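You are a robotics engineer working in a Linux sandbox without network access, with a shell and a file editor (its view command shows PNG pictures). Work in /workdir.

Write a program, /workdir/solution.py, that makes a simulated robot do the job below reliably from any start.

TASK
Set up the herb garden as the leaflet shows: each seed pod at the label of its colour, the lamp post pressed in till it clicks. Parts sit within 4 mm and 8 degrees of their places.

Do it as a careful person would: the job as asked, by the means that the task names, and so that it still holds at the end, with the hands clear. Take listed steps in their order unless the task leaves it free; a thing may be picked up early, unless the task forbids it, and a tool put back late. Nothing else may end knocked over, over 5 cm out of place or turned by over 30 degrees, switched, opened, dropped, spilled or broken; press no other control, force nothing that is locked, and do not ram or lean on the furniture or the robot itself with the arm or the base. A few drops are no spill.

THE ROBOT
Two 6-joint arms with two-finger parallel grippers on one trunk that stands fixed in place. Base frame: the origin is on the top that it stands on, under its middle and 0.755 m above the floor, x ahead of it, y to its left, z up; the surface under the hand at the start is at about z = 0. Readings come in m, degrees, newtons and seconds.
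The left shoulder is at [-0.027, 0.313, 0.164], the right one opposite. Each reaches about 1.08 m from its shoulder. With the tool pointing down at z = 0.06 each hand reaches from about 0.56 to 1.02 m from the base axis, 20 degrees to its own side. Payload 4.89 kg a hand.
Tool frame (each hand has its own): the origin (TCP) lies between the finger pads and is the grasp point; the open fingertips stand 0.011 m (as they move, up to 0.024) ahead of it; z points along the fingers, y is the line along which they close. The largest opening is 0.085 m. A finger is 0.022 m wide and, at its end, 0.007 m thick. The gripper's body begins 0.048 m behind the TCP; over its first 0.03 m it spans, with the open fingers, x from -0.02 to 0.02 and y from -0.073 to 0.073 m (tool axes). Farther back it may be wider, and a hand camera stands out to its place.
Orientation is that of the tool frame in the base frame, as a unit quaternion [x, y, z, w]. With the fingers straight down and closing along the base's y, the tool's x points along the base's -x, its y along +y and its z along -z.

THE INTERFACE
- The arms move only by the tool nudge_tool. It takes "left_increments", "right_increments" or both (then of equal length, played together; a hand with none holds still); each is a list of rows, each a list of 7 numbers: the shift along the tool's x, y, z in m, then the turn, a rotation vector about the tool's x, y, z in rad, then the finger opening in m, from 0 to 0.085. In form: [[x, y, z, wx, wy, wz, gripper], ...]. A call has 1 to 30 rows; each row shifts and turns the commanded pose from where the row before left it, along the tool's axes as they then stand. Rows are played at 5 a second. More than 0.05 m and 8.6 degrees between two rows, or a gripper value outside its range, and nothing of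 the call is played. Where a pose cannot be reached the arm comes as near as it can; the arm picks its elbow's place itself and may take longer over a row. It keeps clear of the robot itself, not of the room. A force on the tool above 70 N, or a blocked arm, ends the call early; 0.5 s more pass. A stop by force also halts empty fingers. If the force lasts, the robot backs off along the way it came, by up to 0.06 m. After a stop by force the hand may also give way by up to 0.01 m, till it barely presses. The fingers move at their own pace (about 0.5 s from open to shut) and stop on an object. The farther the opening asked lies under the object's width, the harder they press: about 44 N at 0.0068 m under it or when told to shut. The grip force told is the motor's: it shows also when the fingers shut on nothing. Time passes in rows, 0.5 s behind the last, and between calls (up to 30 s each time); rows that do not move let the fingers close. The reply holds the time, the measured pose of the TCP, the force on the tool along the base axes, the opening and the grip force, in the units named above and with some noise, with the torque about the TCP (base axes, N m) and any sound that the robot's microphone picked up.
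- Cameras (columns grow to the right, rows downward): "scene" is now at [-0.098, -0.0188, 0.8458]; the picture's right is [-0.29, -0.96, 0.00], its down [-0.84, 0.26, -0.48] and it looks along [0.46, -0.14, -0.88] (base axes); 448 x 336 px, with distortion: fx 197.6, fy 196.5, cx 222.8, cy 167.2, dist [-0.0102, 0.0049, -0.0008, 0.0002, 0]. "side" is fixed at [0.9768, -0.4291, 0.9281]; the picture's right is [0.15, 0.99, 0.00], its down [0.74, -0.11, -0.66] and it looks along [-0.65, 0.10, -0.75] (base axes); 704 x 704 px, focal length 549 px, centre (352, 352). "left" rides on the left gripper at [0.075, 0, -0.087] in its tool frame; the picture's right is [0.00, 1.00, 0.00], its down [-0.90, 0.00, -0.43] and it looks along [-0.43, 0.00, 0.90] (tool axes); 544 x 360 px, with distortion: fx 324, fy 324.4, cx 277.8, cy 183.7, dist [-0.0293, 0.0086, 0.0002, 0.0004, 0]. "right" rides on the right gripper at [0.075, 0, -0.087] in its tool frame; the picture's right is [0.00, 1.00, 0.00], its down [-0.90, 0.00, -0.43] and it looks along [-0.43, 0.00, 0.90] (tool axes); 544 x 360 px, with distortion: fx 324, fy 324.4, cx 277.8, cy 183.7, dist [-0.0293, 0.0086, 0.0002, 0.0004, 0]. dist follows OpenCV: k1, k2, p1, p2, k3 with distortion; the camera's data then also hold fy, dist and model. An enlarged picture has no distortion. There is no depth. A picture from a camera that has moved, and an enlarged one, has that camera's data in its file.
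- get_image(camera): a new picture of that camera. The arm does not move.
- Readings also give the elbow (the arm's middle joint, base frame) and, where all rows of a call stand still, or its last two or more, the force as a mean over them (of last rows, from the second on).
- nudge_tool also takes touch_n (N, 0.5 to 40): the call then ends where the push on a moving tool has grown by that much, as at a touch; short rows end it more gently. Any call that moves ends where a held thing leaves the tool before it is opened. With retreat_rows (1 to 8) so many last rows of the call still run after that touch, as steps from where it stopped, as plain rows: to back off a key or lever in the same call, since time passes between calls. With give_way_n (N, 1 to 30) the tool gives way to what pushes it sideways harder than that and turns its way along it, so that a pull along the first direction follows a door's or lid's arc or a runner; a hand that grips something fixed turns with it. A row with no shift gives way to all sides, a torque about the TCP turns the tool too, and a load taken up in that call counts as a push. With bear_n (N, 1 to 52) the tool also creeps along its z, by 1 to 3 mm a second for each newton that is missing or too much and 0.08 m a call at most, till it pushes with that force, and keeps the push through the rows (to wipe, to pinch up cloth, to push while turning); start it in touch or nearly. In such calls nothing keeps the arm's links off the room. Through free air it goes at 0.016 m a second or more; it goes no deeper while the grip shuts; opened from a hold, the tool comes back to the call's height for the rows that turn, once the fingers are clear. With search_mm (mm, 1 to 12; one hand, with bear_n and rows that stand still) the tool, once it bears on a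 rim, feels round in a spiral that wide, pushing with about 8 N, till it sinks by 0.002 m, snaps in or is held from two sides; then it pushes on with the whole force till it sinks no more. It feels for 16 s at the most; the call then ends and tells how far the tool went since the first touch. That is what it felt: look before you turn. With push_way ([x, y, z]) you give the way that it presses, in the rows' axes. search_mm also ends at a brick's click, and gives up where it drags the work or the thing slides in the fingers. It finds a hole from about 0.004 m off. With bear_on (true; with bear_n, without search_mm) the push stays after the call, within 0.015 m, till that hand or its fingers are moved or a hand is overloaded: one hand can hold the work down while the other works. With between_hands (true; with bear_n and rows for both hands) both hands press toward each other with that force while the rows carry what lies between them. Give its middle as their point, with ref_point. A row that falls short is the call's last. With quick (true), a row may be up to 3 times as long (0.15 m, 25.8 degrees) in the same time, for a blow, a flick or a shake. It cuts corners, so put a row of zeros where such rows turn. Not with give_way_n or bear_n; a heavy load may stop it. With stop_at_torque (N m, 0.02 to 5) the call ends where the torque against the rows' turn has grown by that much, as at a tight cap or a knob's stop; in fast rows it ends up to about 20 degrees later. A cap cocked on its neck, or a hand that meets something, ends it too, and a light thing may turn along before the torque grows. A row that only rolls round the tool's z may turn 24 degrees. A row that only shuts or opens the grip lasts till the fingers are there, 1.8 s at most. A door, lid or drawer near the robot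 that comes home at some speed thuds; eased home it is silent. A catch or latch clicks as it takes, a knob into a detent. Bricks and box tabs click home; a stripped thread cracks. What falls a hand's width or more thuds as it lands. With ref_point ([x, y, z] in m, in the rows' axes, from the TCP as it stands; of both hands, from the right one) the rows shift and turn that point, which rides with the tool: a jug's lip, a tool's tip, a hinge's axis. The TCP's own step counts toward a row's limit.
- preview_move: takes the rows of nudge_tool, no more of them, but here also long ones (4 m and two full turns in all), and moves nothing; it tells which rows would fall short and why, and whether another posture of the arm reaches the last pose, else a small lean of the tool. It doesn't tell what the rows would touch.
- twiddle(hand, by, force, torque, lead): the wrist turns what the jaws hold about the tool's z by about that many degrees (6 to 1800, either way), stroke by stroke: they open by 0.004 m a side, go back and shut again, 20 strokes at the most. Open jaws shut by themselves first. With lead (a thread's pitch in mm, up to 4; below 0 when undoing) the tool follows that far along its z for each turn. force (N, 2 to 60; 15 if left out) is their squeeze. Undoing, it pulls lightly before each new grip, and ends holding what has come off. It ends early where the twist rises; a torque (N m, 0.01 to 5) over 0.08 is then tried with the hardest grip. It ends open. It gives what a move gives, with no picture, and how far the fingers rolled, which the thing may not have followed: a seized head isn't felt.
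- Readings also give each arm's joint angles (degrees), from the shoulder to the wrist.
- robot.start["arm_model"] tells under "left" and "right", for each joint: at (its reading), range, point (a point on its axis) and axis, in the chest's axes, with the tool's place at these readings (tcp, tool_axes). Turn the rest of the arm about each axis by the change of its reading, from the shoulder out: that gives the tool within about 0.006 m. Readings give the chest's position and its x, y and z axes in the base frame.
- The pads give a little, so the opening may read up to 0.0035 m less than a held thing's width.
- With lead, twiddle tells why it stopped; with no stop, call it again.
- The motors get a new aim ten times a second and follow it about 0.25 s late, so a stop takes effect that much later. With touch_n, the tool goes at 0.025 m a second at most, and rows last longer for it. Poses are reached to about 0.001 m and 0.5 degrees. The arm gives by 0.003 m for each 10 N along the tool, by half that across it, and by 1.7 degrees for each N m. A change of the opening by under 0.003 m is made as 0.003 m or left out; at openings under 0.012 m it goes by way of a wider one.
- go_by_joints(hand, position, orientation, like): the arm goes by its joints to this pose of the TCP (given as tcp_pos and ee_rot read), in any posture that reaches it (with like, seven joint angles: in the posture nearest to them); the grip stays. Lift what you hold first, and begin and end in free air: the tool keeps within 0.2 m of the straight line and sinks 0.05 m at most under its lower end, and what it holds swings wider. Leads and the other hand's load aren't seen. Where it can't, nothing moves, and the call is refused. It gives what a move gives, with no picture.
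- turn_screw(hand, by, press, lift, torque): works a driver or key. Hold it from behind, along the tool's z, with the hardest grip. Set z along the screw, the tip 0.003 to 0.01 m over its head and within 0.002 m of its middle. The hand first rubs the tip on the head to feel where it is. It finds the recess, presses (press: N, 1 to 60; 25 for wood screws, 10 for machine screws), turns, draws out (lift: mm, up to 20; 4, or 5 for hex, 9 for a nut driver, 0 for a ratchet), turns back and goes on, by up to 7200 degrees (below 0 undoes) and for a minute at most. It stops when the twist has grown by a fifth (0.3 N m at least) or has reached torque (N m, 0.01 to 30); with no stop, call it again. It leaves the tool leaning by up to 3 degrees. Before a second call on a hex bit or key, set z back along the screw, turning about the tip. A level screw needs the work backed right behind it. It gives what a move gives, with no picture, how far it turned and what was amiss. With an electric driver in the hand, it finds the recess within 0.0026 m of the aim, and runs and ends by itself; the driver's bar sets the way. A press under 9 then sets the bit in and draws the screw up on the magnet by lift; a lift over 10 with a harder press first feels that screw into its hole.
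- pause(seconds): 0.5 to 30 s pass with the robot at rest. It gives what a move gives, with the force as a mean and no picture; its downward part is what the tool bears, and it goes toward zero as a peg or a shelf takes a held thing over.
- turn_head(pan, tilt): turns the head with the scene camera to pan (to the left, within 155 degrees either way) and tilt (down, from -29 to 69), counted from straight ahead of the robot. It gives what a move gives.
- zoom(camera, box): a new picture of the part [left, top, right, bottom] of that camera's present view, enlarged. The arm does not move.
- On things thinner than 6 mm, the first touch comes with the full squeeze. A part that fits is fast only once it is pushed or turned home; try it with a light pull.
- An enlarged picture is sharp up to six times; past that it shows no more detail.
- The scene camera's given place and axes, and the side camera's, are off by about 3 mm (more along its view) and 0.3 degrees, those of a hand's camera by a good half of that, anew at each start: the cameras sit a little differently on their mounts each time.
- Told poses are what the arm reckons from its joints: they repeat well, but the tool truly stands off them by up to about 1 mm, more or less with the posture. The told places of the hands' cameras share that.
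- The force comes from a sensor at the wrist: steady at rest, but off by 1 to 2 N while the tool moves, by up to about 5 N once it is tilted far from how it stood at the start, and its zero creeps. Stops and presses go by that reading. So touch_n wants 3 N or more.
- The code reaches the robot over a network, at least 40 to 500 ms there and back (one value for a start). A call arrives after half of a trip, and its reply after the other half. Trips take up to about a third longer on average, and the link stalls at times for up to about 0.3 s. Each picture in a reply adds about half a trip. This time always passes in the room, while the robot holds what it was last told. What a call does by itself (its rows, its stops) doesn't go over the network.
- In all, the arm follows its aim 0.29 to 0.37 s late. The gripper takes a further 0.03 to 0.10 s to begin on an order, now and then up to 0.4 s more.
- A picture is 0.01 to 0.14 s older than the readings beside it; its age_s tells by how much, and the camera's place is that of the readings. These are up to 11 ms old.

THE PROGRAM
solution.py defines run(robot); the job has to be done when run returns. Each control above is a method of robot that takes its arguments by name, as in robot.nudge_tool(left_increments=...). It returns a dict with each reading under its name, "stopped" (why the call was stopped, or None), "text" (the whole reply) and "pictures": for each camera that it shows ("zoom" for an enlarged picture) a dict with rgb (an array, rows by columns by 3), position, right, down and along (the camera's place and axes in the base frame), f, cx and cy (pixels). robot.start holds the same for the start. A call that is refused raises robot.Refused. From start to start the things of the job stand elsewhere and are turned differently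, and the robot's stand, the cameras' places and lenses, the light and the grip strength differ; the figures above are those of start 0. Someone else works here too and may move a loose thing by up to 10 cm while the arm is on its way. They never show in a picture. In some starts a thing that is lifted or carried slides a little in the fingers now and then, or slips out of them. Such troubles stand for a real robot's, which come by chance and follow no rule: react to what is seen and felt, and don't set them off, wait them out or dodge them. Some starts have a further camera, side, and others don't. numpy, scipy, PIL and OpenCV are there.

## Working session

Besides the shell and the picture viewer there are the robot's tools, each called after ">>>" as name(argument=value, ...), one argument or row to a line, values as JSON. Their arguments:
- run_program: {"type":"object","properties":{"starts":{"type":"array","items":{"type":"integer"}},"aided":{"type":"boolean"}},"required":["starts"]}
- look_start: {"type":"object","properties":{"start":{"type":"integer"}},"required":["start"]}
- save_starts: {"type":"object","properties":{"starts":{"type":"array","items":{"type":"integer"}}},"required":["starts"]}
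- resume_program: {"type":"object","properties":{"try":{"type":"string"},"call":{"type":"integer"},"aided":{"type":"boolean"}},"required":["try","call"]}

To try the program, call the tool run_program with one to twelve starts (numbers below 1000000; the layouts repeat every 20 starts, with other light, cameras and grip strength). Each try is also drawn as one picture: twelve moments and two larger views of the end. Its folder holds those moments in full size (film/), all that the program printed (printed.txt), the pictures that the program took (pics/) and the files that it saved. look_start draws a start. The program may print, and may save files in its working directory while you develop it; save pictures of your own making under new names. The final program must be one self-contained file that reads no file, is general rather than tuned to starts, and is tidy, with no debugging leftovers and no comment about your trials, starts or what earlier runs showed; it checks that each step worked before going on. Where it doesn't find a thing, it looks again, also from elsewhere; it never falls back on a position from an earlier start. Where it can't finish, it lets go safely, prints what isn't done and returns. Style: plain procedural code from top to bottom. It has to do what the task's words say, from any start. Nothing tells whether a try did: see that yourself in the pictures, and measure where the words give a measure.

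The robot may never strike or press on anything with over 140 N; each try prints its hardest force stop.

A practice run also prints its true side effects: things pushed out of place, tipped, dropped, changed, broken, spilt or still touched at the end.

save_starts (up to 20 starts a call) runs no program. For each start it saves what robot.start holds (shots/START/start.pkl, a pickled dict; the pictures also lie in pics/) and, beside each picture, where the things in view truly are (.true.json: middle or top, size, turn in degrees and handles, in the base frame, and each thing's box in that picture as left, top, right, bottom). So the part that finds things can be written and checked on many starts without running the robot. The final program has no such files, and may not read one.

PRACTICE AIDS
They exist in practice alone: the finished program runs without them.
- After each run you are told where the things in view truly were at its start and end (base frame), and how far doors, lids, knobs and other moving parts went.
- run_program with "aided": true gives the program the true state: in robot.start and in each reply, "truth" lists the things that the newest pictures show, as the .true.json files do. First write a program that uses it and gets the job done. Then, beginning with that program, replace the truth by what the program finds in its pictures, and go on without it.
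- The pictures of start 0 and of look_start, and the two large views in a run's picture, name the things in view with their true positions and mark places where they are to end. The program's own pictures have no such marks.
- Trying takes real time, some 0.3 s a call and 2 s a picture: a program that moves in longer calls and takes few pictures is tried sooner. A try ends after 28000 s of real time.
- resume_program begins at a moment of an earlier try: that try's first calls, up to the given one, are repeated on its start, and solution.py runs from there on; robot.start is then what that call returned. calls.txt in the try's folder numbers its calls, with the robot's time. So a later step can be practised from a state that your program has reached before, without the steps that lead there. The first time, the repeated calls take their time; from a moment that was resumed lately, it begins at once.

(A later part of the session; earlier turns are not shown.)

```bash
cd /workdir; cat src/c_task.py
```

```text
# ---------------------------------------------------------------- finding things

TRAY = 6
KINDS = {"left": ("deck", "lamp", "post", "gauge", "circulator"), "right": ("basket", "pod", "dome")}
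FIRST_LOOK = {"left": (375, 150), "right": (390, -465)}
# The share of a part's edges that a picture has to confirm, and points on its top whose colour is checked.
LEAST = {"tank": 0.7, "deck": 0.68, "lamp": 0.7, "post": 0.4, "gauge": 0.42, "circulator": 0.42, "basket": 0.48,
         "pod": 0.4, "dome": 0.4}
FACES = {"basket": np.vstack([ring(13, 46, 5), ring(10, 46, 5)]), "pod": ring(8, 56, 3), "gauge": ring(4, 65, 2),
         "dome": ring(9, 34, 3), "circulator": rectangle(-16, 16, -11, 11, 28, 3), "tank": ring(20, 4, 9),
         "post": rectangle(-6, 6, -4, 4, 190, 1.5), "deck": line((-120, -15, 11), (60, -15, 11), 20),
         "lamp": line((-120, -55, 31), (120, -55, 31), 20)}
# The ways in which a part may lie when it has fallen: its pitch and roll.
RESTS = {"basket": [(74, 0), (180, 0)], "pod": [(85, 0), (180, 0)], "dome": [(90, 0), (180, 0)], "gauge": [(86, 0)],
         "post": [(90, 0), (0, 90)], "circulator": [(90, 0), (0, 90), (150, 0), (0, 140)],
         "deck": [(0, 19), (0, -19), (12, 0), (-12, 0), (0, 45), (0, -45)],
         "lamp": [(0, 65), (0, 19), (0, 180), *itertools.product((-28, 28), (0, -40, -80))]}
# How far a fit may shift and turn a part: one that stands, one that lies, and one that is seen from two sides.
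STANDING, LYING, FREE = (20, 20, 1, 0.1, 0.1, 20), (20, 20, 1.5, 4, 4, 20), (10, 10, 10, 10, 10, 10)


def paint(view, frame, points):
    return sample(view["smooth"], project(view, carried(frame, points[:, :3]))[None])


def colours(view, frame, points):
    """Hue, saturation and brightness at points of a part."""
    return cv2.cvtColor(paint(view, frame, points), cv2.COLOR_RGB2HSV)[0]


def hue_of(shades):
    """The hue of the stronger colours among these."""
    return np.degrees(np.angle((shades[:, 1] ** 3 * np.exp(1j * np.radians(shades[:, 0]))).sum()))


def face_of(kind, frame):
    """Points that show a part's colour: on its top if it stands, else inside it."""
    return FACES[kind][:, :3] - (0, 0, 9 * (tilt_of(frame) > 30))


def stands_out(view, kind, frame):
    """Whether a part's top is of one colour, and differs from what lies round it."""
    within, without = (paint(view, frame, FACES[kind][:, :3] * scale)[0] for scale in (1, (1.6, 1.8, 1)))
    scatter = np.linalg.norm(within - np.median(within, axis=0), axis=1)
    return np.percentile(np.linalg.norm(within - without, axis=1), 25) > max(12, np.percentile(scatter, 75))


def looks_like(view, kind, frame):
    face, lying = face_of(kind, frame), tilt_of(frame) > 30
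    if inside(view, project(view, carried(frame, face))).mean() < (0.9 if SHAPES[kind]["size"] < 100 else 0.4):
        return False
    shades = colours(view, frame, face)
    hue, (saturation, value) = hue_of(shades), np.median(shades[:, 1:], axis=0)
    if kind == "basket":
        return np.percentile(shades[:, 2], 10) < 80 and saturation < 0.5
    if kind == "pod":
        dotted = lying or colours(view, frame, ring(1.5, 56, 1))[:, 2].mean() < 0.85 * value
        return saturation > 0.18 and value > 90 and dotted
    if kind == "gauge":
        return abs(hue - 27) < 18 and saturation > 0.3 and value > 150
    if kind == "circulator":
        grey = saturation < (0.15 if 55 < hue < 170 else 0.36)
        return value < 180 and grey and (lying or stands_out(view, kind, frame))
    if kind == "post":
        return value > 110 and saturation < 0.28 and (lying or stands_out(view, kind, frame))
    if kind == "dome":
        return saturation < 0.4 and value > 80 and np.percentile(shades[:, 2], 10) > 0.7 * value
    return saturation < 0.3 and value > 90


def solids_of(parts):
    return np.concatenate([NOTHING] + [solids_at(SHAPES[part["kind"]]["solids"], part["frame"]) for part in parts])


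def clearance(points, solids):
    """How near the points come to the solids."""
    return gaps(points, solids).min() if len(solids) else np.inf


def body_of(part):
    return carried(part["frame"], bulk(part["kind"]))


def lowest(kind, frame):
    return carried(frame, bulk(kind))[:, 2].min()


def resting(kind, frame, floor):
    """A part's pose when it lies turned like the frame on a floor of that height, with its middle over the origin."""
    return shifted(frame, (*-middle_of(kind, frame)[:2], floor - lowest(kind, frame)))


def frame_of(name):
    return state["tank"] @ state["placed"][name]["offset"]


def assembly(without=()):
    """The tank and all that is in place."""
    return [dict(kind=part["kind"], frame=frame_of(name)) for name, part in state["placed"].items()
            if name not in without and part["kind"] not in ("socket", *without)]


def landmark():
    """What shows where the garden stands: the tank, till the deck covers it."""
    return "deck" if "deck" in state["placed"] else "tank"


def note_pose(name, frame):
    """Note where a part of the garden was seen. The tank and the deck take all the rest along."""
    if name in ("tank", "deck"):
        tank = frame @ inverse(state["placed"][name]["offset"])
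        state["tank"] = pose((*tank[:2, 3], 0), yaw_of(tank))
    else:
        state["placed"][name]["offset"] = inverse(state["tank"]) @ frame


def corners(kind, frame, margin=0):
    size = SHAPES[kind]["size"] + margin
    return carried(frame, list(itertools.product((-size, size), (-size, size), (0, SHAPES[kind]["height"]))))


def search(view, kind, rests, known, least, near=None):
    """The parts of a kind that a picture shows resting in these ways beside the known things, the clearest first.
    A place counts for less where a try has failed before."""
    solids, hits, big = solids_of(known), [], SHAPES[kind]["size"] > 100
    core = np.vstack([FACES[kind][:, :3] - (0, 0, 2), (0, 0, 2)])
    for rest in rests:
        upright = tilt_of(rest) < 1
        free = (rough for rough in scan(view, kind, rest, near) if clearance(carried(rough, core), solids) > 0)
        for rough in leading(8 if big else 40, free):
            frame, quality = fit([view], kind, rough, STANDING if upright else LYING, 9 if big else 3.5)
            if quality < least - 0.15:
                continue
            frame, quality = spot(view, kind, frame, 7, solids) if upright else fit([view], kind, frame, LYING, 1, solids)
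            doubts = sum(alike(kind, frame, other) for other in state["doubts"][kind, len(rests) > 1])
            if quality > least and doubts < 2 and looks_like(view, kind, frame):
                hits.append(dict(kind=kind, frame=frame, overview=view, views=[],
                                 merit=quality + 0.5 * all_round(view, kind, frame, solids) - 0.5 * doubts,
                                 hue=hue_of(colours(view, frame, face_of(kind, frame)))))
    return distinct(hits)


def doubt(part, frame):
    """Note a failed try on a part at this pose. Those taken for standing and for fallen are kept apart."""
    state["doubts"][part["kind"], bool(part["views"])].append(frame)


def distinct(hits):
    """The best hit at each place."""
    found = []
    for hit in sorted(hits, key=lambda entry: -entry["merit"]):
        found += [hit] * (not any(alike(hit["kind"], hit["frame"], other["frame"], 1.5) for other in found))
    return found


def alike(kind, one, other, sizes=0.7):
    """Whether a part at these two poses has its middle and its top at about the same places."""
    points = [(0, 0, SHAPES[kind]["height"] / 2), (0, 0, SHAPES[kind]["height"])]
    return np.linalg.norm(carried(one, points) - carried(other, points), axis=1).max() < sizes * SHAPES[kind]["size"]


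def spot(view, kind, guess, slack, others, rise=1.0, least=0.35):
    """Find a part within so many mm of where it is expected."""
    part = SHAPES[kind]
    pitch = max(1.0, slack / 12)
    turn = np.degrees(1.5 * pitch / part["size"])
    yaws = np.arange(-4, 5) * turn if part["period"] else [0]
    rough = leading(3, sweep([view], kind, [guess @ pose(yaw=yaw) for yaw in yaws], grid(slack, pitch), pitch, others))
    fits = [fit([view], kind, frame, (2, 2, rise, 0.1, 0.1, 3), 1.5 * pitch, others, least=least)
            for frame in [guess] + rough]
    return max(fits, key=lambda hit: hit[1] * (1.2 if hit is fits[0] else 1))


def sight(view, name, slack, others=NOTHING, least=0.4):
    """Bring the pose of a part of the garden up to date. Returns whether the picture shows it about where it was."""
    part = state["placed"][name]
    others = np.concatenate([others, solids_of(assembly(without=(name, "tank", "pen")))])
    frame, quality = spot(view, part["kind"], frame_of(name), slack, others, 0.1, 0.12)
    dbg('sight', name, untwist(inverse(frame_of(name)) @ frame), quality)  # dbg
    strayed = name not in ("tank", "deck") and apart(frame, state["tank"] @ part.setdefault("first", part["offset"])) > 6
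    if quality > least and not strayed:
        note_pose(name, frame)
    return quality > least and not strayed


def garden_in(view):
    """The pose of the tank, or of the deck on it with all that it bears, as a picture shows it, or None."""
    kind, best, rating = landmark(), None, LEAST[landmark()]
    for rough in leading(8, scan(view, kind, state["placed"][kind]["offset"])):
        frame, cover = fit([view], kind, rough, STANDING, 9)[0], NOTHING
        if kind == "deck":
            change = frame @ inverse(frame_of(kind))
            if abs(yaw_of(change)) > 90:
                continue
            cover = solids_at(solids_of(assembly(without=("tank", "pen", "deck"))), change)
        frame, quality = fit([view], kind, frame, STANDING, 2, cover)
        if quality > rating and looks_like(view, kind, frame):
            best, rating = frame, quality
    dbg('garden', *([] if best is None else [best[:2, 3], yaw_of(best), rating]))  # dbg
    return best


def find_garden(hand):
    """Search the table for the garden, and look at it from right above."""
    middle = state["tank"][:2, 3] if "tank" in state else np.array([330, -130])
    places = [middle + step for step in ((0, 0), (0, 150), (0, -150), (120, 0), (-110, 0))]
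    for _ in range(9):
        if places and stand_over(hand, (*places[0], 70), 420, near_turns(hand, 0)):
            frame = garden_in(look(hand))
            if frame is not None and np.linalg.norm(frame[:2, 3] - places[0]) < 45:
                note_pose(landmark(), frame)
                return
            places[1:1] = [frame[:2, 3]] if frame is not None else []
        del places[:1]
    raise Unfinished(f"the {landmark()} was not found")


def adjust(sights, frame):
    """The camera's pose on its mount and the thing's pose that agree best with several sights of that thing,
    and how many pixels its edges then miss by."""
    spread, total = np.array([2, 2, 2, 0.25, 0.25, 0.25, 20, 20, 0.1, 0.05, 0.05, 10]), np.zeros(12)
    pivot, moved = pose(frame[:3, 3]), frame
    for tolerance in (5, 2, 1, 0.5, 0.3):
        rows, offsets = [], []
        for view, model, normals, seen in sights:
            view["eye"], points = view["told"] @ twist(total[:6]), carried(moved, model)
            rows.append(np.c_[-leverage(view, points, normals, view["eye"]), leverage(view, points, normals, pivot)])
            offsets.append(seen - (project(view, points) * normals).sum(1))
        offsets = np.concatenate(offsets)
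        total += solve(np.vstack(rows), offsets, np.ones(len(offsets)), tolerance, total, spread)
        moved = pivot @ twist(total[6:]) @ inverse(pivot) @ frame
    return twist(total[:6]), moved, np.median(abs(offsets))


def edges_seen(view, kind, frame, others):
    """The edge points of a thing that a picture shows, with their normals and places in it, or None."""
    frame = spot(view, kind, frame, 8, others, 3)[0]
    frame, quality = fit([view], kind, frame, (5, 5, 5, 0.5, 0.5, 2), 1.0, others)
    if quality < 0.55:
        return None
    points, normals, offsets, found, _ = nearest_edges(view, kind, frame, 0.7, others)
    seen = (project(view, points) * normals).sum(1) + offsets
    return view, carried(inverse(frame), points[found]), normals[found], seen[found]


def calibrate(hand):
    """Work out how the camera sits on the hand, from views of the garden from several sides."""
    kind = landmark()
    frame, sights = frame_of(kind), []
    bearing = arm_bearing(hand, tool(frame[:3, 3]))
    for turn, lean, distance, aside in ((0, 25, 400, 40), (-100, 8, 300, -30), (20, 0, 300, 0), (110, 30, 300, 30),
                                        (-50, 15, 350, 0), (60, 10, 350, -30)):
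        middle = carried(frame, (aside, 0, SHAPES[kind]["height"]))
        if len(sights) < 4 and stand_over(hand, middle, distance, near_turns(hand, bearing + turn), lean):
            seen = edges_seen(look(hand), kind, frame, solids_of(assembly(without=("tank", "pen", "deck"))))
            sights += [seen] if seen else []
    if len(sights) < 3:
        return False
    mount, frame, miss = adjust(sights, frame)
    dbg('cal', hand, untwist(mount), untwist(inverse(frame_of(kind)) @ frame), miss, len(sights))  # dbg
    if miss < 0.5:
        state["mount"][hand] = mount
        note_pose(kind, frame)
    return miss < 0.5


def read_labels(hand):
    """The hue of the label at each hole."""
    for yaw in (0, 90, -90, 180):
        if stand_over(hand, carried(frame_of("deck"), (0, -20, 26)), 380, near_turns(hand, yaw_of(state["tank"]) + yaw)):
            view = look(hand)
            if not sight(view, "deck", 8):
                find_garden(hand)
                continue
            hues = []
            for x, _ in HOLES:
                points = rectangle(x - 20, x + 20, -50, -42, 26, 2)[:, :3]
                there = carried(frame_of("deck"), points)
                seen = inside(view, project(view, there)) & ~hidden(there, view["eye"][:3, 3], view["fingers"], 2)
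                if seen.mean() > 0.4:
                    hues.append(hue_of(colours(view, frame_of("deck"), points[seen])))
            dbg('labels', np.array(hues))  # dbg
            if len(hues) == len(HOLES) and all(abs(wrapped(a - b)) > 20 for a, b in itertools.combinations(hues, 2)):
                return np.array(hues)
    raise Unfinished("the labels could not be read")


def wanted(part, step):
    """Whether a part serves for the step: a pod has to be of its label's colour."""
    if part["kind"] != step["kind"]:
        return False
    return part["kind"] != "pod" or abs(wrapped(state["labels"] - part["hue"])).argmin() == step["hole"]


def unaccounted(hand, kind):
    """How many parts of a kind are neither in place nor known to lie somewhere."""
    return (sum(step["kind"] == kind and step["name"] not in state["placed"] for step in STEPS)
            - sum(part["kind"] == kind for part in state["loose"][hand]))


def bystanders(hand, part=None):
    return [other for other in state["loose"][hand] + assembly() if other is not part]


def ways_to_lie(kind, frame, ray):
    """Poses about the middle of a fallen part: turned any way, but a long one points about where it seemed to,
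    and is also tried as far down the line of sight as the table lets it go."""
    part, (x, y, z) = SHAPES[kind], length_of(kind, frame)
    if is_small(kind):
        turns = [pose((0, 0, 0), yaw, pitch) @ pose(yaw=spin) for pitch in range(0, 181, 12)
                 for yaw in np.linspace(0, 360, 1 + int(30 * np.sin(np.radians(pitch))), endpoint=False)
                 for spin in range(0, part["period"] or 1, 15)]
    elif abs(z) > 0.95:
        turns = [twist(np.r_[0, 0, 0, tilt]) @ pose(yaw=spin) for tilt in grid(16, 4) for spin in range(0, 180, 15)]
    else:
        yaws = np.degrees(np.arctan2(y, x)) + np.arange(-12, 13, 3)
        rolls = range(-60, 61, 10) if kind == "deck" else range(0, part["period"], 18)
        turns = [pose((0, 0, 0), yaw + end, pitch, roll) @ pose(pitch=90 * (kind == "post"))
                 for yaw in yaws for end in range(0, part["period"], 180) for pitch in range(-48, 49, 8) for roll in rolls]
    frames = [pose(middle_of(kind, frame)) @ turn @ pose(-middle_of(kind, pose())) for turn in turns]
    return frames + [shifted(way, ray * (TRAY / 2 - lowest(kind, way)) / ray[2]) for way in frames if not is_small(kind)]


def gap_under(kind, frame, others):
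    """How far a part at this pose is from the table or whatever else could bear it."""
    return min(lowest(kind, frame), clearance(carried(frame, bulk(kind)), others) + 1)


def likelihood(views, kind, frame, others):
    """How well the views bear a pose out. It counts against it if the part would be sunk in something, or float."""
    gap = gap_under(kind, frame, others)
    share = np.mean([(confirmed(view, kind, frame, others)[0] - 0.3).sum() for view in views]) / len(SHAPES[kind]["edges"])
    return share - 0.04 * max(0, -1.5 - gap) - 0.005 * max(0, gap - TRAY - 2)


def examine(hand, part, others):
    """Work out from two near views how a fallen part lies. Returns whether it is there."""
    kind, views = part["kind"], part["views"]
    middle, pitch = middle_of(kind, part["frame"]), 4 if SHAPES[kind]["size"] > 100 else 2
    for lean, turn in ((25, 0), (0, 90)):
        eyes = {yaw + turn: (viewing(middle, 380, yaw + turn, lean) @ NOMINAL_CAMERA)[:3, 3] for yaw in near_turns(hand)}
        yaws = sorted(eyes, key=lambda yaw: hidden(middle + grid(12, 12), eyes[yaw], others, 0).sum())
        if not stand_over(hand, middle, 380, yaws, lean):
            return False
        views.append(look(hand, corners(kind, part["frame"], 40)))
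    ray = (middle - views[0]["eye"][:3, 3]) / np.linalg.norm(middle - views[0]["eye"][:3, 3])
    shifts = np.vstack([grid(2 * pitch, pitch) + depth * ray for depth in np.arange(-40, 41, pitch)])
    reach, step = (64, 4) if kind == "deck" else (27, 3)
    rough = leading(120, sweep(views[:1], kind, ways_to_lie(kind, part["frame"], ray), grid(reach, step), step, others))
    rough = leading(24, sweep([part["overview"], *views], kind, [part["frame"], *rough], shifts, pitch, others))
    fits = [fit(views, kind, frame, FREE, 2 * pitch, others) for frame in [part["frame"], *rough]]
    part["frame"], quality = max(fits, key=lambda hit: likelihood(views, kind, hit[0], others))
    part["hue"] = hue_of(colours(views[0], part["frame"], face_of(kind, part["frame"])))
    dbg('examine', kind, middle_of(kind, part['frame']), 'tilt', tilt_of(part['frame']), 'low', lowest(kind, part['frame']), quality, looks_like(views[0], kind, part['frame']), likelihood(views, kind, part['frame'], others), 'round', *[all_round(v, kind, part['frame'], others) for v in views])  # dbg
    whole = sum(all_round(view, kind, part["frame"], others) for view in views) > 0.1 or (kind == "post" and quality > 0.6)
    # A long part may rest on things that it hides.
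    borne = lowest(kind, part["frame"]) > -4 and (gap_under(kind, part["frame"], others) < 20 or not is_small(kind))
    return quality > 0.45 and whole and borne and looks_like(views[0], kind, part["frame"])


def find_fallen(hand, step, views, least):
    """Search the views for the step's part lying on the table, on the garden, or leaning against that."""
    kind, hits = step["kind"], []
    known = [other for other in bystanders(hand) if not ("views" in other and wanted(other, step))]
    for view in views:
        for floors, near in (((TRAY / 2,), None), ((45, 82), carried(state["tank"], bulk("tank")))):
            rests = [resting(kind, pose((0, 0, 0), 0, *rest), floor) for rest in {(0, 0), *RESTS[kind]} for floor in floors]
            hits += search(view, kind, rests, known, least, near)
    hits = distinct(hit for hit in hits if wanted(hit, step))
    dbg('fallen', *['(%.0f,%.0f,%.0f)%.0f/%.2f' % (*middle_of(kind, p['frame']), tilt_of(p['frame']), p['merit']) for p in hits[:8]])  # dbg
    for part in hits[:3]:
        seen_at = part["frame"]
        if (examine(hand, part, solids_of(known)) and wanted(part, step)
                and not any(other["kind"] == kind and alike(kind, part["frame"], other["frame"]) for other in assembly())):
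            loose = [other for other in state["loose"][hand] if clearance(body_of(part), solids_of([other])) > -4]
            state["loose"][hand] = loose + [part]
            if kind == "post" and state["falls"]:
                # Its ends look alike, but only the foot snaps in: the lower end, or the one nearer to where it fell.
                part["frame"] = min(part["frame"], part["frame"] @ pose((0, 0, SHAPES[kind]["height"]), 0, 180),
                                    key=lambda end: np.linalg.norm(end[:2, 3] - state["falls"][-1]) + 2 * end[2, 3])
            return part
        state["doubts"][kind, True] += [seen_at] * 2
    return None


def watch_garden(hand):
    """A view of the garden, always from the same place. Its pose is brought up to date if it has been moved."""
    state.setdefault("home", state["tank"][:2, 3])
    if not stand_over(hand, (*state["home"], 0), 450, near_turns(hand, 45 * (1 + SIDES[hand]))):
        raise Unfinished("the garden is out of reach")
    view = look(hand)
    if not sight(view, landmark(), 8, least=LEAST[landmark()]):
        try:
            find_garden(hand)
        except Unfinished:
            # It may still be there, half hidden under a fallen part.
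            if not sight(view, landmark(), 8):
                raise
    return view


def overviews(hand):
    """Views of the hand's side of the table, of where a part fell, and of all round."""
    (x, y), side = FIRST_LOOK[hand], SIDES[hand]
    places = [(x, y, 0)] + [(*place, 0) for place in state["falls"][-1:]] + [(x, y - 150 * side, 90)]
    places += [(*state["tank"][:2, 3], 90), (x, y + 120 * side, -90), (x + 120, y, 0), (x - 120, y, 0),
               (480, -100, 90), (200, -100, -90)]
    for x, y, yaw in places:
        if stand_over(hand, (x, y, 0), 450, near_turns(hand, yaw + 45 * (1 + side))):
            yield look(hand)


def survey(hand, step):
    """Look over the loose parts, from more places if need be, and return one for the step. A part that fell comes
    first: it is sought where the pictures have changed since all was last in order."""
    state["loose"][hand] = []
    garden = watch_garden(hand)
    for count, view in enumerate(overviews(hand)):
        loose = state["loose"][hand]
        for kind in KINDS[hand]:
            if unaccounted(hand, kind) > 0:
                loose += search(view, kind, [pose((0, 0, TRAY))], bystanders(hand), LEAST[kind])[:unaccounted(hand, kind)]
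        dbg('seen', *['%s(%.0f,%.0f)%.2f' % (p['kind'][:3], *p['frame'][:2, 3], p['merit']) for p in loose])  # dbg
        if "far" not in state and loose:
            state["far"] = max(body_of(part)[:, 0].max() for part in loose)
        if state["in order"] is None or not (count or state["falls"] or any(unaccounted(hand, kind) for kind in KINDS[hand])):
            state["in order"] = garden, view
        fitting, part = [part for part in loose if wanted(part, step)], None
        if count == 0 and (state["falls"] or not fitting):
            part = find_fallen(hand, step, list(map(changes, (garden, view), state["in order"])), 0.3)
        elif not fitting:
            part = find_fallen(hand, step, [view], LEAST[step["kind"]])
        if part or fitting:
            return part or max(fitting, key=lambda hit: hit["frame"][0, 3] + 300 * hit["merit"])
    return None
```

```bash
cd /workdir; sed -n 1,300p src/d_work.py
```

```text
# ---------------------------------------------------------------- taking and carrying a part

def hold_at(point, deep, width, play, squeeze, yaws=range(0, 360, 15), least=0):
    """A way to hold a part: where, how far the fingertips reach down past that, the width there, the open fingers'
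    play to each side, how far under the width they shut, the turns of the hand, and the least reach that holds."""
    return dict(point=point, deep=deep, width=width, play=play, squeeze=squeeze, yaws=yaws, least=least)


HOLDS = {
    "circulator": [hold_at((0, 0, 33), 4.2, 10.2, 6, 11), hold_at((0, 0, 16), 9, 29.5, 6, 8, (0, 180)),
                   hold_at((0, 0, 16), 9, 39.5, 6, 8, (90, 270))],
    "deck": [hold_at((0, -46, 19), 7, 18, 7, 18, (0, 180))],
    "gauge": [hold_at((0, 0, 56), 17, 18.8, 7, 8)],
    "basket": [hold_at((0, 0, 35.5), 13.5, 42.8, 4.5, 5.5)],
    "pod": [hold_at((0, 0, 45), 13, 24.9, 6, 5.5)],
    "dome": [hold_at((0, 0, 13), 10, 42.2, 4, 5.5)],
    "post": [hold_at((0, 0, z), 15, width, 9, 12, (yaw, yaw + 180), -5) for z in (160, 95) for width, yaw in ((12, 0), (16, 90))],
    "lamp": [hold_at((0, -6, 22), 16, 22.7, 7, 22, (90, 270))],
}
# Up to this height a part ends sunk in what it goes into, so that the fingertips cannot follow it there.
SUNK = {"gauge": 50, "basket": 34, "pod": 43}


def open_width(grip):
    return grip["width"] + 2 * grip["play"]


@functools.lru_cache
def hand_points(opening):
    """Points on the fingers, the gripper's body and the camera, in the tool frame."""
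    body = [(-20, 20, -70, 70, -78, -48), (-38, 38, -45, 45, -150, -78), (45, 105, -30, 30, -120, -70)]
    return np.vstack([box_edges(*b, 4) for b in finger_boxes(opening)] + [box_edges(*b, 10) for b in body])[:, :3]


def fits_round(grip):
    """Whether the open hand is clear of the part that it is to grip."""
    return clearance(carried(grip["hand"], hand_points(open_width(grip))), SHAPES[grip["kind"]]["solids"]) > 0.5


@functools.lru_cache
def grips_on(kind):
    """All grips on a part, with the hand's pose in the part's frame, in families that differ in the hand's turn only."""
    families = []
    for (rank, hold), lean in itertools.product(enumerate(HOLDS[kind]), range(-170, 181, 10)):
        sin, cos = abs(np.sin(np.radians(lean))), abs(np.cos(np.radians(lean)))
        full = max(0, hold["deep"] - 11 * sin) / max(cos, 0.4) if abs(lean) < 80 else 7
        for depth in [full] + [depth for depth in (7, 4.5, 2, 0, -2.5, -5) if hold["least"] <= depth < full - 1]:
            family = [dict(hold, kind=kind, yaw=yaw, depth=depth, shallow=depth < full, makeshift=False,
                           cost=2 * rank + 0.4 * (hold["deep"] - full) + full - depth,
                           hand=tool(hold["point"], yaw, lean) @ pose((0, 0, depth - fingertip(hold["width"]))))
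                      for yaw in hold["yaws"]]
            families.append(list(filter(fits_round, family)))
    return families


def pinches(part):
    """Makeshift grips from above on a part, across whatever it offers, each in a family of its own."""
    kind, small, length = part["kind"], is_small(part["kind"]), length_of(part["kind"], part["frame"])
    yaws, grips = np.degrees(np.arctan2(length[1], length[0])) + np.arange(0, 360, 15 if small else 180), []
    for along, yaw, lean in itertools.product([0] if small else range(-80, 81, 40), yaws, (0, 15, -15, 30, -30)):
        at = inverse(part["frame"]) @ tool(middle_of(kind, part["frame"]) + along * length, yaw, lean)
        x, y, _ = carried(inverse(at), bulk(kind)).T
        low, high = y[abs(x) < 13].min(), y[abs(x) < 13].max()
        if high - low < WIDE - 10:
            hold = hold_at(carried(at, (0, (low + high) / 2, 0)), 4, round(high - low), 4, 4)
            at = at @ pose((0, (low + high) / 2, (6 if small else 4) - fingertip(hold["width"])))
            grips.append(dict(hold, kind=kind, yaw=0, depth=6, shallow=False, makeshift=True, hand=at,
                              cost=(high - low + abs(along)) / 10))
    return [[grip] for grip in grips if fits_round(grip)]


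def short_of_seat(grip, held):
    """How high over its seat a part is when the fingertips are just clear of what it goes into."""
    tips = carried(inverse(held), [(x, 0, fingertip(grip["width"])) for x in (-11, 11)])
    return max(0, SUNK.get(grip["kind"], -99) + 1.5 - tips[:, 2].min())


def backdrop(x):
    """How high the leaflet, which leans behind the farthest parts, may stand at this distance."""
    return np.minimum(2 * (x - state["far"] - 35), 270)


def room_for(hand, frame, grip, solids, floor):
    """How near the open hand and the wrist come to the things about them, up to 8 mm."""
    local = hand_points(open_width(grip))
    points, joints = carried(frame, local), wrist_joints(hand, frame)
    if ((points[:, 2] < np.maximum(floor + 1.5, backdrop(points[:, 0]))).any()
            or (joints[:, 2] < WRIST_RADIUS + np.maximum(45, backdrop(joints[:, 0] + 40))).any()):
        return -1
    near = solids[gaps(frame[None, :3, 3], solids)[0] < 170]
    return min(clearance(points[local[:, 2] < fingertip(grip["width"]) - 2], near),
               clearance(joints, solids) - WRIST_RADIUS, 8)


def cells(points):
    return tuple(np.clip(points[:, :2] / 5 + 250, 0, 499).astype(int).T)


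def skyline(hand, part):
    """A map of how high things stand, for carrying the part. A part that is unaccounted for may stand anywhere."""
    ground = max([40 if hand == "left" else 20]
                 + [TRAY + SHAPES[kind]["height"] for kind in KINDS[hand] if unaccounted(hand, kind) > 0])
    heights = np.tile(np.maximum(ground, backdrop(5 * (np.arange(500.0) - 250)))[:, None], 500)
    for other in bystanders(hand, part):
        points = body_of(other)
        np.maximum.at(heights, cells(points), points[:, 2])
    return cv2.dilate(heights, cv2.getStructuringElement(cv2.MORPH_ELLIPSE, (7, 7)))


def way_above(hand, heights, load, stops):
    """The poses of a way through the stops that rises just enough to keep the load and the wrist over the heights."""
    legs = [between(hand, first, last, 8, 2)[0][:-1] for first, last in zip(stops, stops[1:])]
    path, needs = [*itertools.chain(*legs), stops[-1]], []
    underside = np.vstack([ring(0.7 * WRIST_RADIUS, -0.7 * WRIST_RADIUS, 20)[:, :3], (0, 0, -WRIST_RADIUS)])
    for frame in path:
        points = np.vstack([carried(frame, load), *(joint + underside for joint in wrist_joints(hand, frame))])
        needs.append(frame[2, 3] + 8 + (heights[cells(points)] - points[:, 2]).max())
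    needs[0], needs[-1] = max(needs[0], stops[0][2, 3]), max(needs[-1], stops[-1][2, 3])
    levels = np.maximum.accumulate(needs)[1:]
    levels = levels.max() - (levels.max() - levels) // 25 * 25
    way, leg_of = [], np.repeat(range(len(legs)), [len(leg) for leg in legs])
    for (level, _), span in itertools.groupby(range(len(levels)), key=lambda at: (levels[at], leg_of[at])):
        span = list(span)
        way += [raised(frame, level - frame[2, 3]) for frame in (path[span[0]], path[span[-1] + 1])]
    return way


def low_way(hand, part, grip, held, start, end):
    """The lowest way to carry the part, straight or round the near side. It ends at or above the end."""
    heights = skyline(hand, part)
    load = np.vstack([carried(held, bulk(part["kind"])), hand_points(grip["width"])])
    path = between(hand, start, end, 20, 5)[0]
    ways = [way_above(hand, heights, load, [start, end])]
    for back, turning in itertools.product((50, 85, 115), (True, False)):
        vias = [shifted(path[int(share * len(path))], (-back, 0, 0)) for share in (0.25, 0.8)]
        vias = [via if turning else shifted(start, (via - start)[:3, 3]) for via in vias]
        if apart(start, end) > 150 and all(in_reach(hand, via) and carried(via, load)[:, 0].min() > 90 for via in vias):
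            ways.append(way_above(hand, heights, load, [start, *vias, end]))
    return min(ways, key=lambda way: max(frame[2, 3] for frame in way) + 30 * (way is not ways[0]))


def openings(hand, family, frame, sunk, solids, limit):
    """The grips of a family that the hand can take on a part at this pose, tilted no more than the limit:
    each with the hand's pose, its room and what that pose costs."""
    found = []
    for grip in family:
        at = raised(frame, sunk and short_of_seat(grip, inverse(grip["hand"]))) @ grip["hand"]
        tilt = 180 - tilt_of(at)
        if tilt < limit and (limit > 45 or not grip["shallow"]) and in_reach(hand, at):
            room = room_for(hand, at, grip, solids, lowest(grip["kind"], frame))
            cost = tilt / 16 + (tilt / 45) ** 2 + 1.5 * (at[2, 0] < -0.1) - 0.3 * room
            # Where the hand has failed before, another tilt is tried, and then another way to close.
            misses = [other for other in state["misses"] if apart(at, other) < 30 and abs(at[:3, 1] @ other[:3, 1]) > 0.9]
            cost += 8 * sum(abs(at - other)[:3, :3].max() < 0.3 for other in misses)
            found += [(grip, at, room, cost)] * bool(room > 0.5 and len(misses) < 3)
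    return found


def plan(hand, part, families, ends, sunk, limit):
    """Choose a grip on the part and one of the ends for it: in reach, with room, and with little tilting and turning.
    Returns the grip and the part's pose at that end, or None."""
    period, solids, options = SHAPES[part["kind"]]["period"], solids_of(bystanders(hand, part)), []
    for family in families:
        picks = openings(hand, family, part["frame"], False, solids, limit)
        for end in ends if picks else []:
            puts = openings(hand, family, end, sunk, solids, limit)
            for (grip, pick, room, cost), (other, put, other_room, other_cost) in itertools.product(picks, puts):
                if period == 0 or (grip["yaw"] - other["yaw"]) % period == 0:
                    turning = turn_between(hand, state["aim"][hand], pick) + turn_between(hand, pick, put)
                    total = grip["cost"] + cost + other_cost + turning / 120 - min(room, other_room)
                    total += 6 * (part["kind"] == "lamp" and grip["yaw"] == 90)
                    options.append((total, grip, pick, put, end @ pose(yaw=other["yaw"] - grip["yaw"])))
    refused = collections.Counter()
    for total, grip, pick, put, end in sorted(options, key=lambda option: option[0]):
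        keys = [tuple(np.round(frame[:3, :3] / 0.2).ravel()) + (frame is pick,) for frame in (pick, put)]
        if refused.total() < 80 and max(refused[key] for key in keys) < 3:
            way = low_way(hand, part, grip, inverse(grip["hand"]), pick, put)
            if reachable(hand, way_over(state["aim"][hand], pick) + way + [put]):
                dbg('plan', part['kind'], 'at', part['frame'][:3, 3], 'cost', total, 'depth', grip['depth'], 'tilts', 180 - tilt_of(pick), 180 - tilt_of(put), 'turns', wrist_turn(hand, pick), wrist_turn(hand, put), 'refused', refused.total() // 2)  # dbg
                return grip, end
            refused.update(keys)
    dbg('no plan', len(options), limit, refused.total() // 2)  # dbg
    return None


def holding(hand, grip):
    return state["reading"][hand + "_grip_force"] > 4 and abs(width_of(hand) - grip["width"] + 1) < 3


def hover_height(part, grip):
    """How far over its grip the hand is well clear of the part."""
    return body_of(part)[:, 2].max() - carried(part["frame"] @ grip["hand"], (0, 0, fingertip(grip["width"])))[2] + 25


def hover(hand, part, grip, others):
    """Bring the hand just above its grip, opened wide for a better view if there is room.
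    Close by other things it feels its way down. Returns whether it got there."""
    above = raised(part["frame"] @ grip["hand"], hover_height(part, grip))
    rooms = {rise: room_for(hand, raised(above, rise), dict(grip, play=grip["play"] + 10), others, 0)
             for rise in range(0, 250, 15)}
    rise = next((rise for rise, room in rooms.items() if room >= 8), max(rooms))
    opening = min(WIDE, open_width(grip) + 20 * (rooms[0] > 3))
    dbg('rise', rise, rooms[0])  # dbg
    return travel(hand, raised(above, rise), opening) and (rise == 0 or move(hand, above, stride=5, touch_n=5))


def confirm(hand, part, grip):
    """Look at the part from just above its grip, and note how it lies. Returns whether it is there."""
    kind, others = part["kind"], solids_of(bystanders(hand, part))
    if not hover(hand, part, grip, others):
        state["misses"].append(part["frame"] @ grip["hand"])
        return False
    view = look(hand, corners(kind, part["frame"], 8))
    frame, quality = spot(view, kind, part["frame"], 8, others, 0.3 if part["views"] else 3, 0.2)
    dbg('hover', kind, frame[:3, 3], 'moved', untwist(inverse(part['frame']) @ frame), quality)  # dbg
    if part["views"]:
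        part["frame"] = fit([*part["views"], view], kind, frame, FREE, 1.5, others)[0]
        return quality > 0.3
    frame[2, 3] = TRAY * (frame[2, 3] > 3.5)
    part["frame"] = fit([view], kind, frame, (5, 5, 0.1, 0.1, 0.1, 3), 2, others)[0]
    return quality > (0.6 if kind == "dome" else 0.45) and looks_like(view, kind, part["frame"])


def let_go(hand, part, grip):
    set_fingers(hand, open_width(grip))
    move(hand, raised(state["aim"][hand], hover_height(part, grip)), stride=15)


def grasp(hand, part, grip):
    """Come down on the part and shut the fingers. Returns its pose in the hand, or None."""
    pick = part["frame"] @ grip["hand"]
    # The last stretch runs along the pads, which need not stand plumb.
    near = shifted(pick, 18 * ((0, 0, 1) - pick[2, 1] * pick[:3, 1]))
    move(hand, raised(near, hover_height(part, grip) - 33), opening=open_width(grip), stride=5, touch_n=5)
    if move(hand, near, pick, stride=5, touch_n=5) or measured(hand)[2, 3] < pick[2, 3] + np.clip(grip["depth"], 2.5, 7):
        set_fingers(hand, max(0, grip["width"] - grip["squeeze"]))
        if grip["makeshift"]:
            while state["reading"][hand + "_grip_force"] < 12 and state["opening"][hand] > 14:
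                set_fingers(hand, state["opening"][hand] - 3.5)
            grip["width"] = width_of(hand) + 1
        dbg('grip', width_of(hand), state['reading'][hand + '_grip_force'], untwist(inverse(pick) @ measured(hand)), state['reading'][hand + '_wrist_force'])  # dbg
        if holding(hand, grip):
            held = inverse(measured(hand)) @ part["frame"]
            held[1, 3] -= carried(held, grip["point"])[1]
            return held
    let_go(hand, part, grip)
    return None


def carry(hand, part, grip, held, frame):
    """Carry the held part to this pose, or as low over it as is safe. Returns whether it got there."""
    way = low_way(hand, part, grip, held, state["aim"][hand], frame @ inverse(held))
    dbg('way', np.round(np.array([w[2, 3] for w in way[::2]]) - way[0][2, 3] + (way[0] @ held)[2, 3]))  # dbg
    if sabotage(hand, part, grip, way): return False  # dbg
    return move(hand, *way, stride=22) and holding(hand, grip)


def held_pose(hand, view, kind, held, slide=18):
    """Where the part sits in the hand, as the picture shows it: it may have turned between the pads,
    or slid down by so many mm."""
    at = measured(hand)
    pads, guess = at @ pose((0, 0, fingertip(width_of(hand)) - 10)), at @ held
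    spin = 3 if kind == "circulator" else 0.4
    frame, kept = fit([view], kind, guess, (0.7, 0.4, 0.25, 0.2, 0.3, spin), 1.5, pivot=pads, least=2)
    step = np.degrees(1.3 / max(SHAPES[kind]["size"], SHAPES[kind]["height"]))
    starts = [pads @ twist((0, 0, 0, 0, swing, turn)) @ inverse(pads) @ guess
              for swing in np.arange(-(14 // step), 14 // step + 1) * step
              for turn in (np.arange(-15, 16, 2.5) if kind == "circulator" else [0])]
    aside = np.cross(at[:3, 1], (0, 0, 1))
    shifts = np.array([side * aside - (0, 0, down) for side in range(-2, 3) for down in range(-2, slide + 1)])
    best, rating = frame, 1.15 * kept
    for start in [guess] + leading(4, sweep([view], kind, starts, shifts, 1, view["fingers"])):
        slid, quality = fit([view], kind, start, (1, 0.4, 1, 0.5, 2, spin), 1.5, pivot=pads, least=2)
        change = untwist(inverse(pads) @ slid @ inverse(guess) @ pads)
        quality /= 1 + 0.015 * np.linalg.norm(change) + 0.25 * (np.linalg.norm(change[:3]) > 1.5)
        if quality > rating:
            best, rating = slid, quality
    dbg('in hand', untwist(inverse(pads) @ frame @ inverse(guess) @ pads), 2 * kept, *(['SLID', untwist(inverse(pads) @ best @ inverse(guess) @ pads), 2 * rating] if best is not frame else []))  # dbg
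    return inverse(at) @ best


def set_down(hand, part, grip, held, end):
    """Set the held part down at this pose and let go. Returns whether it was held till then."""
    if not carry(hand, part, grip, held, raised(end, 10)) and not holding(hand, grip):
        return False
    held = held_pose(hand, look(hand), part["kind"], held)
    move(hand, raised(end, 10) @ inverse(held), stride=5, touch_n=5)
    move(hand, raised(end, -4) @ inverse(held), stride=1.5, touch_n=3)
    kept = holding(hand, grip)
    let_go(hand, dict(part, frame=end), grip)
    return kept


# ---------------------------------------------------------------- putting a part in its place

def step_of(name, kind, on, point, entry, slack, hole=None):
    """A step: its part ends at the point in the frame of what it goes on, having gone in by entry.
    It may be let go so many mm (slack) before that."""
```

```bash
cd /workdir; sed -n 300,600p src/d_work.py
```

```text
    It may be let go so many mm (slack) before that."""
    return dict(name=name, kind=kind, on=on, offset=pose(point), entry=entry, slack=slack, hole=hole,
                hand="left" if kind in KINDS["left"] else "right")


STEPS = [step_of("circulator", "circulator", "pen", (0, 0, 8), 7.8, 3), step_of("deck", "deck", "tank", (0, 0, 70), 6, 1.6),
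         step_of("gauge", "gauge", "deck", (*GAUGE_HOLE, -39), 50, 15),
         *(step_of(f"basket {n + 1}", "basket", "deck", (*HOLES[n], -23), 34, 8) for n in range(5)),
         *(step_of(f"pod {n + 1}", "pod", "deck", (*HOLES[n], -19), 43, 10, n) for n in range(5)),
         *(step_of(f"dome {n + 1}", "dome", f"basket {n + 1}", (0, 0, 37), 23, 4) for n in range(5)),
         step_of("post", "post", "socket", (0, 0, 20), 40, 20), step_of("lamp", "lamp", "post", (0, 0, 168), 22, 6)]
# The parts that fit so closely that the hand may have to feel for their places.
CLOSE_FITS = ("circulator", "gauge", "post", "lamp")


def goal_of(step):
    return frame_of(step["on"]) @ step["offset"]


def height_over(hand, held, goal):
    return (inverse(goal) @ measured(hand) @ held)[2, 3]


def sink_to(hand, held, goal, height, stride, touch):
    """Lower the held part straight to that height over its goal. Returns whether it touched nothing."""
    drop = goal[:3, 2] * (height - height_over(hand, held, goal))
    clear = move(hand, shifted(state["aim"][hand], drop), stride=stride, touch_n=touch)
    dbg('  at', height, untwist(inverse(goal) @ measured(hand) @ held), state['reading'][hand + '_wrist_force'])  # dbg
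    return clear


def bear(hand, force, rows, **options):
    """Push straight down with this force."""
    way = (measured(hand)[:3, :3].T @ (0, 0, -1)).tolist()
    play(hand, [[0.0] * 6 + [state["opening"][hand] / 1000]] * rows, bear_n=force, push_way=way, **options)


def in_view(hand, kind, held, points=None, slide=18):
    """A view from a hand that holds a part: the picture, the part's pose in the hand, and what it hides."""
    view = look(hand, points)
    held = held_pose(hand, view, kind, held, slide)
    return view, held, solids_of([dict(kind=kind, frame=measured(hand) @ held)] * (kind != "dome"))


def line_up(hand, step, part, grip, held, turn):
    """Bring the held part just over its place, correcting by sight. Returns its pose in the hand, or None."""
    kind, on = step["kind"], step["on"]
    over = step["entry"] + (36 if kind == "lamp" else 8)
    # A part that would hide its place from the camera stops beside it first.
    aside = 50 if kind == "deck" else -170 if (kind, grip["yaw"]) == ("lamp", 90) else 0
    if not carry(hand, part, grip, held, goal_of(step) @ turn @ pose((0, aside, over))):
        return None
    view, held, load = in_view(hand, kind, held)
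    # The shiny post is easily mistaken, so it is only sought close to where the deck shows it to be.
    if not any(sight(view, mark, 8, load) for mark in dict.fromkeys((on, landmark())) if mark != "post"):
        return None
    if on == "post" and not aside:
        sight(view, on, 2.5, load)
    if not move(hand, raised(goal_of(step) @ turn, over) @ inverse(held), stride=5, touch_n=8) or not holding(hand, grip):
        return None
    if kind not in ("deck", "basket", "pod"):
        points = np.vstack([carried(goal_of(step), grid(30, 30) + (0, 0, z)) for z in (step["entry"] - 10, over + 35)])
        view, held, load = in_view(hand, kind, held, points, 2)
        sight(view, on, 0, load)
    return held


def insert(hand, step, grip, held, goal):
    """Lower the lined-up part into its place, till it rests or the fingertips can go no farther.
    Returns whether it is in."""
    entry, short, close = step["entry"], short_of_seat(grip, held), step["kind"] in CLOSE_FITS
    if all(move(hand, goal @ pose((0, 0, entry + gap)) @ inverse(held), stride=2.5, touch_n=4) for gap in (5, 2)[not close:]):
        sink_to(hand, held, goal, entry - 4, 1.5, 5)
    for feel in (close, False):
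        if holding(hand, grip) and height_over(hand, held, goal) < entry - 2.5:
            if short > 0:
                sink_to(hand, held, goal, short, 5, 6)
            elif height_over(hand, held, goal) < 8 or sink_to(hand, held, goal, 4, 5, 7):
                sink_to(hand, held, goal, -5, 1.3, 4)
            if height_over(hand, held, goal) < short + step["slack"]:
                return height_over(hand, held, goal) > -3.8
        if feel and holding(hand, grip):
            bear(hand, 9, 8, search_mm=3)
            dbg('  felt', untwist(inverse(goal) @ measured(hand) @ held), state['reading'][hand + '_wrist_force'])  # dbg
    return False


def put(hand, step, part, grip, held, turn):
    """Put the held part in its place and let go, or else put it back. Returns whether it went in."""
    for _ in range(5):
        lined_up = line_up(hand, step, part, grip, held, turn)
        if lined_up is None:
            break
        held, goal = lined_up, goal_of(step) @ turn
        if step["kind"] in ("post", "lamp"): checkpoint('over' + step['kind'], held=held, goal=goal)  # dbg
        if insert(hand, step, grip, held, goal):
            let_go(hand, dict(part, frame=goal), grip)
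            return True
        if not holding(hand, grip):
            break
    if holding(hand, grip):
        state["misses"].append(goal_of(step) @ turn @ inverse(held))
    if holding(hand, grip) and set_down(hand, part, grip, held, part["frame"]):
        doubt(part, part["frame"])
    else:
        print("  it slipped out")
        note_fall(hand, held)
    return False


def note_fall(hand, held):
    """Note where a part left the hand without being in its place."""
    state["falls"].append((measured(hand) @ held)[:2, 3])


def seated(hand, step, turn):
    """Check by sight, from more sides if need be, that the part sits in its place, and note it there."""
    kind, name = step["kind"], step["name"]
    goal = goal_of(step) @ turn
    top = carried(goal, (0, 0, SHAPES[kind]["height"]))
    for lean in (None, 15, 5):
        if lean is None or stand_over(hand, top, 300, [yaw + 120 * (lean == 5) for yaw in near_turns(hand)], lean):
            view = look(hand, corners(kind, goal, 20))
            frame, quality = spot(view, kind, goal, 5, solids_of(assembly(without=(name, "dome"))), 0.3, 0.2)
            miss = untwist(inverse(goal) @ frame)
            dbg('check', miss, quality)  # dbg
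            if quality > 0.55 and np.linalg.norm(miss[:3]) < 4:
                frame[2, 3] = goal[2, 3]
                state["placed"][name] = dict(kind=kind, offset=inverse(state["tank"]) @ frame @ inverse(turn))
                return True
    state["placed"].pop(name, None)
    return False


def new_place(hand, part):
    """A grip and a pose at which to set down a part that cannot go to its place as it lies, or None:
    upright where another was taken from, or else lying another way, or else just where there is more room."""
    kind, solids = part["kind"], solids_of(bystanders(hand, part))
    # Only the place that the deck came from has room for a long part.
    places = state["spots"][hand][-3 if is_small(kind) else -1:]
    here = middle_of(kind, part["frame"]) * (1, 1, 0)
    if is_small(kind) and (abs(carried(inverse(state["tank"]), here)[:2]) > (150, 60)).any():
        places.append(pose(here))
    sides = [pose((0, 0, 0), 0, *rest) for rest in RESTS[kind][:2 if kind == "circulator" else 1]]
    choices = [([pose()], grips_on(kind))] * (kind != "gauge") + [(sides, grips_on(kind))]
    for rests, families in choices + [([part["frame"]], pinches(part))]:
        step = 180 if SHAPES[kind]["size"] > 100 else 45 if SHAPES[kind]["period"] or tilt_of(rests[0]) > 1 else 360
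        ends = [place @ pose(yaw=yaw - yaw_of(rest)) @ resting(kind, rest, TRAY)
                for rest in rests for place in places for yaw in range(0, 360, step)]
        ends = [end for end in ends if clearance(carried(end, bulk(kind)), solids) > 8
                and abs(end[:3, 2] - part["frame"][:3, 2]).max() + apart(end, part["frame"]) / 50 > 0.8]
        choice = plan(hand, part, families, ends, False, 92)
        if choice:
            return choice
    return None


def take(hand, part, grip):
    """Look at the part and grip it. Returns its pose in the hand, or None."""
    seen_at = part["frame"]
    if grip is None or not confirm(hand, part, grip):
        doubt(part, seen_at)
        return None
    held = grasp(hand, part, grip)
    if held is None:
        state["misses"].append(part["frame"] @ grip["hand"])
    elif not part["views"] and not state["falls"] and part["kind"] not in ("gauge", "post", "lamp"):
        state["spots"][hand].append(raised(part["frame"], -part["frame"][2, 3]))
    return held


def set_aside(hand, part):
    """Set a part down anew, so that it can be taken better. Returns whether it was moved."""
    grip, end = new_place(hand, part) or (None, None)
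    held = take(hand, part, grip)
    if held is not None:
        set_down(hand, part, grip, held, end)
        note_fall(hand, held)
    return held is not None


def fish_out(hand, step):
    """Take the deck off again, and get out the part that has fallen through one of its holes."""
    deck = dict(kind="deck", views=[watch_garden(hand)], frame=frame_of("deck"))
    del state["placed"]["deck"]
    if any(set_aside(hand, deck) for _ in range(3)):
        for _ in range(5):
            part = survey(hand, step)
            if part is None or set_aside(hand, part):
                return


def attempt(hand, step, part):
    """Take the part and put it in its place. One that lies awkwardly is only set down anew."""
    goal, choice = goal_of(step), None
    # A tilted hand sees too little of the places for the post and the lamp.
    for limit in (22,) if step["kind"] in ("post", "lamp") else (31, 92):
        choice = choice or plan(hand, part, grips_on(step["kind"]), [goal], True, limit)
    if choice is None:
        set_aside(hand, part)
        return
    grip, turn = choice[0], inverse(goal) @ choice[1]
    held = take(hand, part, grip)
    if held is not None and put(hand, step, part, grip, held, turn):
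        move(hand, raised(state["aim"][hand], 40), opening=WIDE)
        if not seated(hand, step, turn):
            note_fall(hand, held)


def press_post(hand):
    """Press on the post's top with the shut fingertips, harder and harder till it clicks."""
    top = carried(frame_of("post"), (0, 0, SHAPES["post"]["height"] + fingertip(0)))
    for yaw in near_turns(hand)[:3]:
        target = tool(top, yaw)
        if not state["clicked"] and in_reach(hand, target) and travel(hand, raised(target, 12), 0, top[2] + 30):
            move(hand, raised(target, -4), stride=2, touch_n=4)
            for force in range(8, 53, 4):
                if not state["clicked"]:
                    bear(hand, force, 4, bear_on=True)
                    dbg('  press', force, measured(hand)[:3, 3] - top, state['reading'][hand + '_wrist_force'])  # dbg
            move(hand, raised(target, 50), stride=15)
    if not state["clicked"]:
        raise Unfinished("the post did not click")


def domes_in_place(hand):
    """Look at the domes again; any that has come off is to be put on anew."""
    domes = [step for step in STEPS if step["kind"] == "dome"]
    seen = stand_over(hand, carried(frame_of("deck"), (0, 18, 40)), 380, near_turns(hand, yaw_of(state["tank"]) + 90))
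    if not seen or not sight(look(hand), "deck", 8):
        find_garden(hand)
    return all([seated(hand, step, pose()) for step in domes])


def change_to(hand):
    """Clear the other arm away. At a hand's first turn, find the garden with its camera and calibrate that."""
    park("left" if hand == "right" else "right")
    state.update({"busy": hand, "in order": None})
    if hand not in state["calibrated"]:
        for again in range(3):
            if again or "tank" not in state:
                find_garden(hand)
            if calibrate(hand):
                state["calibrated"].append(hand)
                return
        raise Unfinished(f"the {hand} camera could not be calibrated")


def steps_left():
    return [step for step in STEPS if step["name"] not in state["placed"]]


def do_step(step):
    hand, kind = step["hand"], step["kind"]
    state.update(doubts=collections.defaultdict(list), misses=[], falls=[], clicked=False)
    if hand != state["busy"]:
        change_to(hand)
    if kind == "pod" and "labels" not in state:
        state["labels"] = read_labels(hand)
    for _ in range(10):
        if kind == "lamp" and not domes_in_place(hand):
            return
        part = survey(hand, step)
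        if part is None and kind == "gauge" and state["falls"]:
            fish_out(hand, step)
            return
        if part is None:
            raise Unfinished(f"the {step['name']} was not found")
        attempt(hand, step, part)
        if step["name"] in state["placed"]:
            if kind == "post":
                press_post(hand)
            return
    raise Unfinished(f"the {step['name']} could not be put in")


def run(robot):
    begin(robot)
    restore()  # dbg
    try:
        for _ in range(2 * len(STEPS)):
            if steps_left():
                print(steps_left()[0]["name"])
                name = steps_left()[0]["name"]  # dbg
                do_step(steps_left()[0])
                checkpoint(name)  # dbg
    except Unfinished as reason:
        print(f"Stopped: {reason}.")
    park(state["busy"])
    print("Not done: " + ", ".join(step["name"] for step in steps_left()) if steps_left() else "The herb garden is set up.")
```

```bash
cd /workdir; ls runs | tail -50 | tr '\n' ' '; echo; for f in runs/02[4-9]_*/log.txt runs/03*_*/log.txt; do awk -v F=$f '/plan dome/{ if (line!="") print F, line, "ats", n; line=""; n=0; for(i=1;i<=NF;i++) if($i=="tilts"){ if($(i+2)>25) line=$(i+1)" "$(i+2) } } /  at 19/{n++} /check/{ if(line!=""){print F, line, "ats", n, "CHECK", $NF; line=""} }' $f; done | sed 's/runs\///' | head -60
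```

```text
026_start81 026_start82 026_start84 026_start85 026_start86 026_start87 026_start88 026_start89 026_start90 026_start93 026_start95 027_start100 027_start101 027_start103 027_start104 027_start106 027_start107 027_start109 027_start110 027_start112 027_start115 027_start118 027_start119 028_start80 028_start81 028_start82 028_start84 028_start85 028_start86 028_start87 028_start88 028_start89 028_start93 029_start80 029_start81 029_start82 029_start84 029_start85 029_start86 029_start87 029_start88 029_start89 029_start90 029_start93 029_start95 030_start80 031_start80 032_start88 033_start89 034_start80 
029_start86/log.txt 39.14 49.92 ats 0
029_start86/log.txt 40.45 49.93 ats 1 CHECK t924)
029_start87/log.txt 43.33 49.95 ats 0
029_start87/log.txt 20.83 70.0 ats 1 CHECK t1041)
029_start88/log.txt 47.68 40.03 ats 0
029_start88/log.txt 37.24 40.03 ats 0
029_start90/log.txt 4.86 49.96 ats 0
029_start93/log.txt 47.88 40.04 ats 0
029_start93/log.txt 49.2 40.03 ats 1 CHECK t923)
029_start95/log.txt 52.82 40.0 ats 1 CHECK t869)
029_start95/log.txt 47.87 39.96 ats 0
032_start88/log.txt 47.6 40.03 ats 0
032_start88/log.txt 52.08 39.96 ats 0
032_start88/log.txt 51.17 40.06 ats 5
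032_start88/log.txt 56.2 39.87 ats 5
032_start88/log.txt 51.26 40.01 ats 0
```

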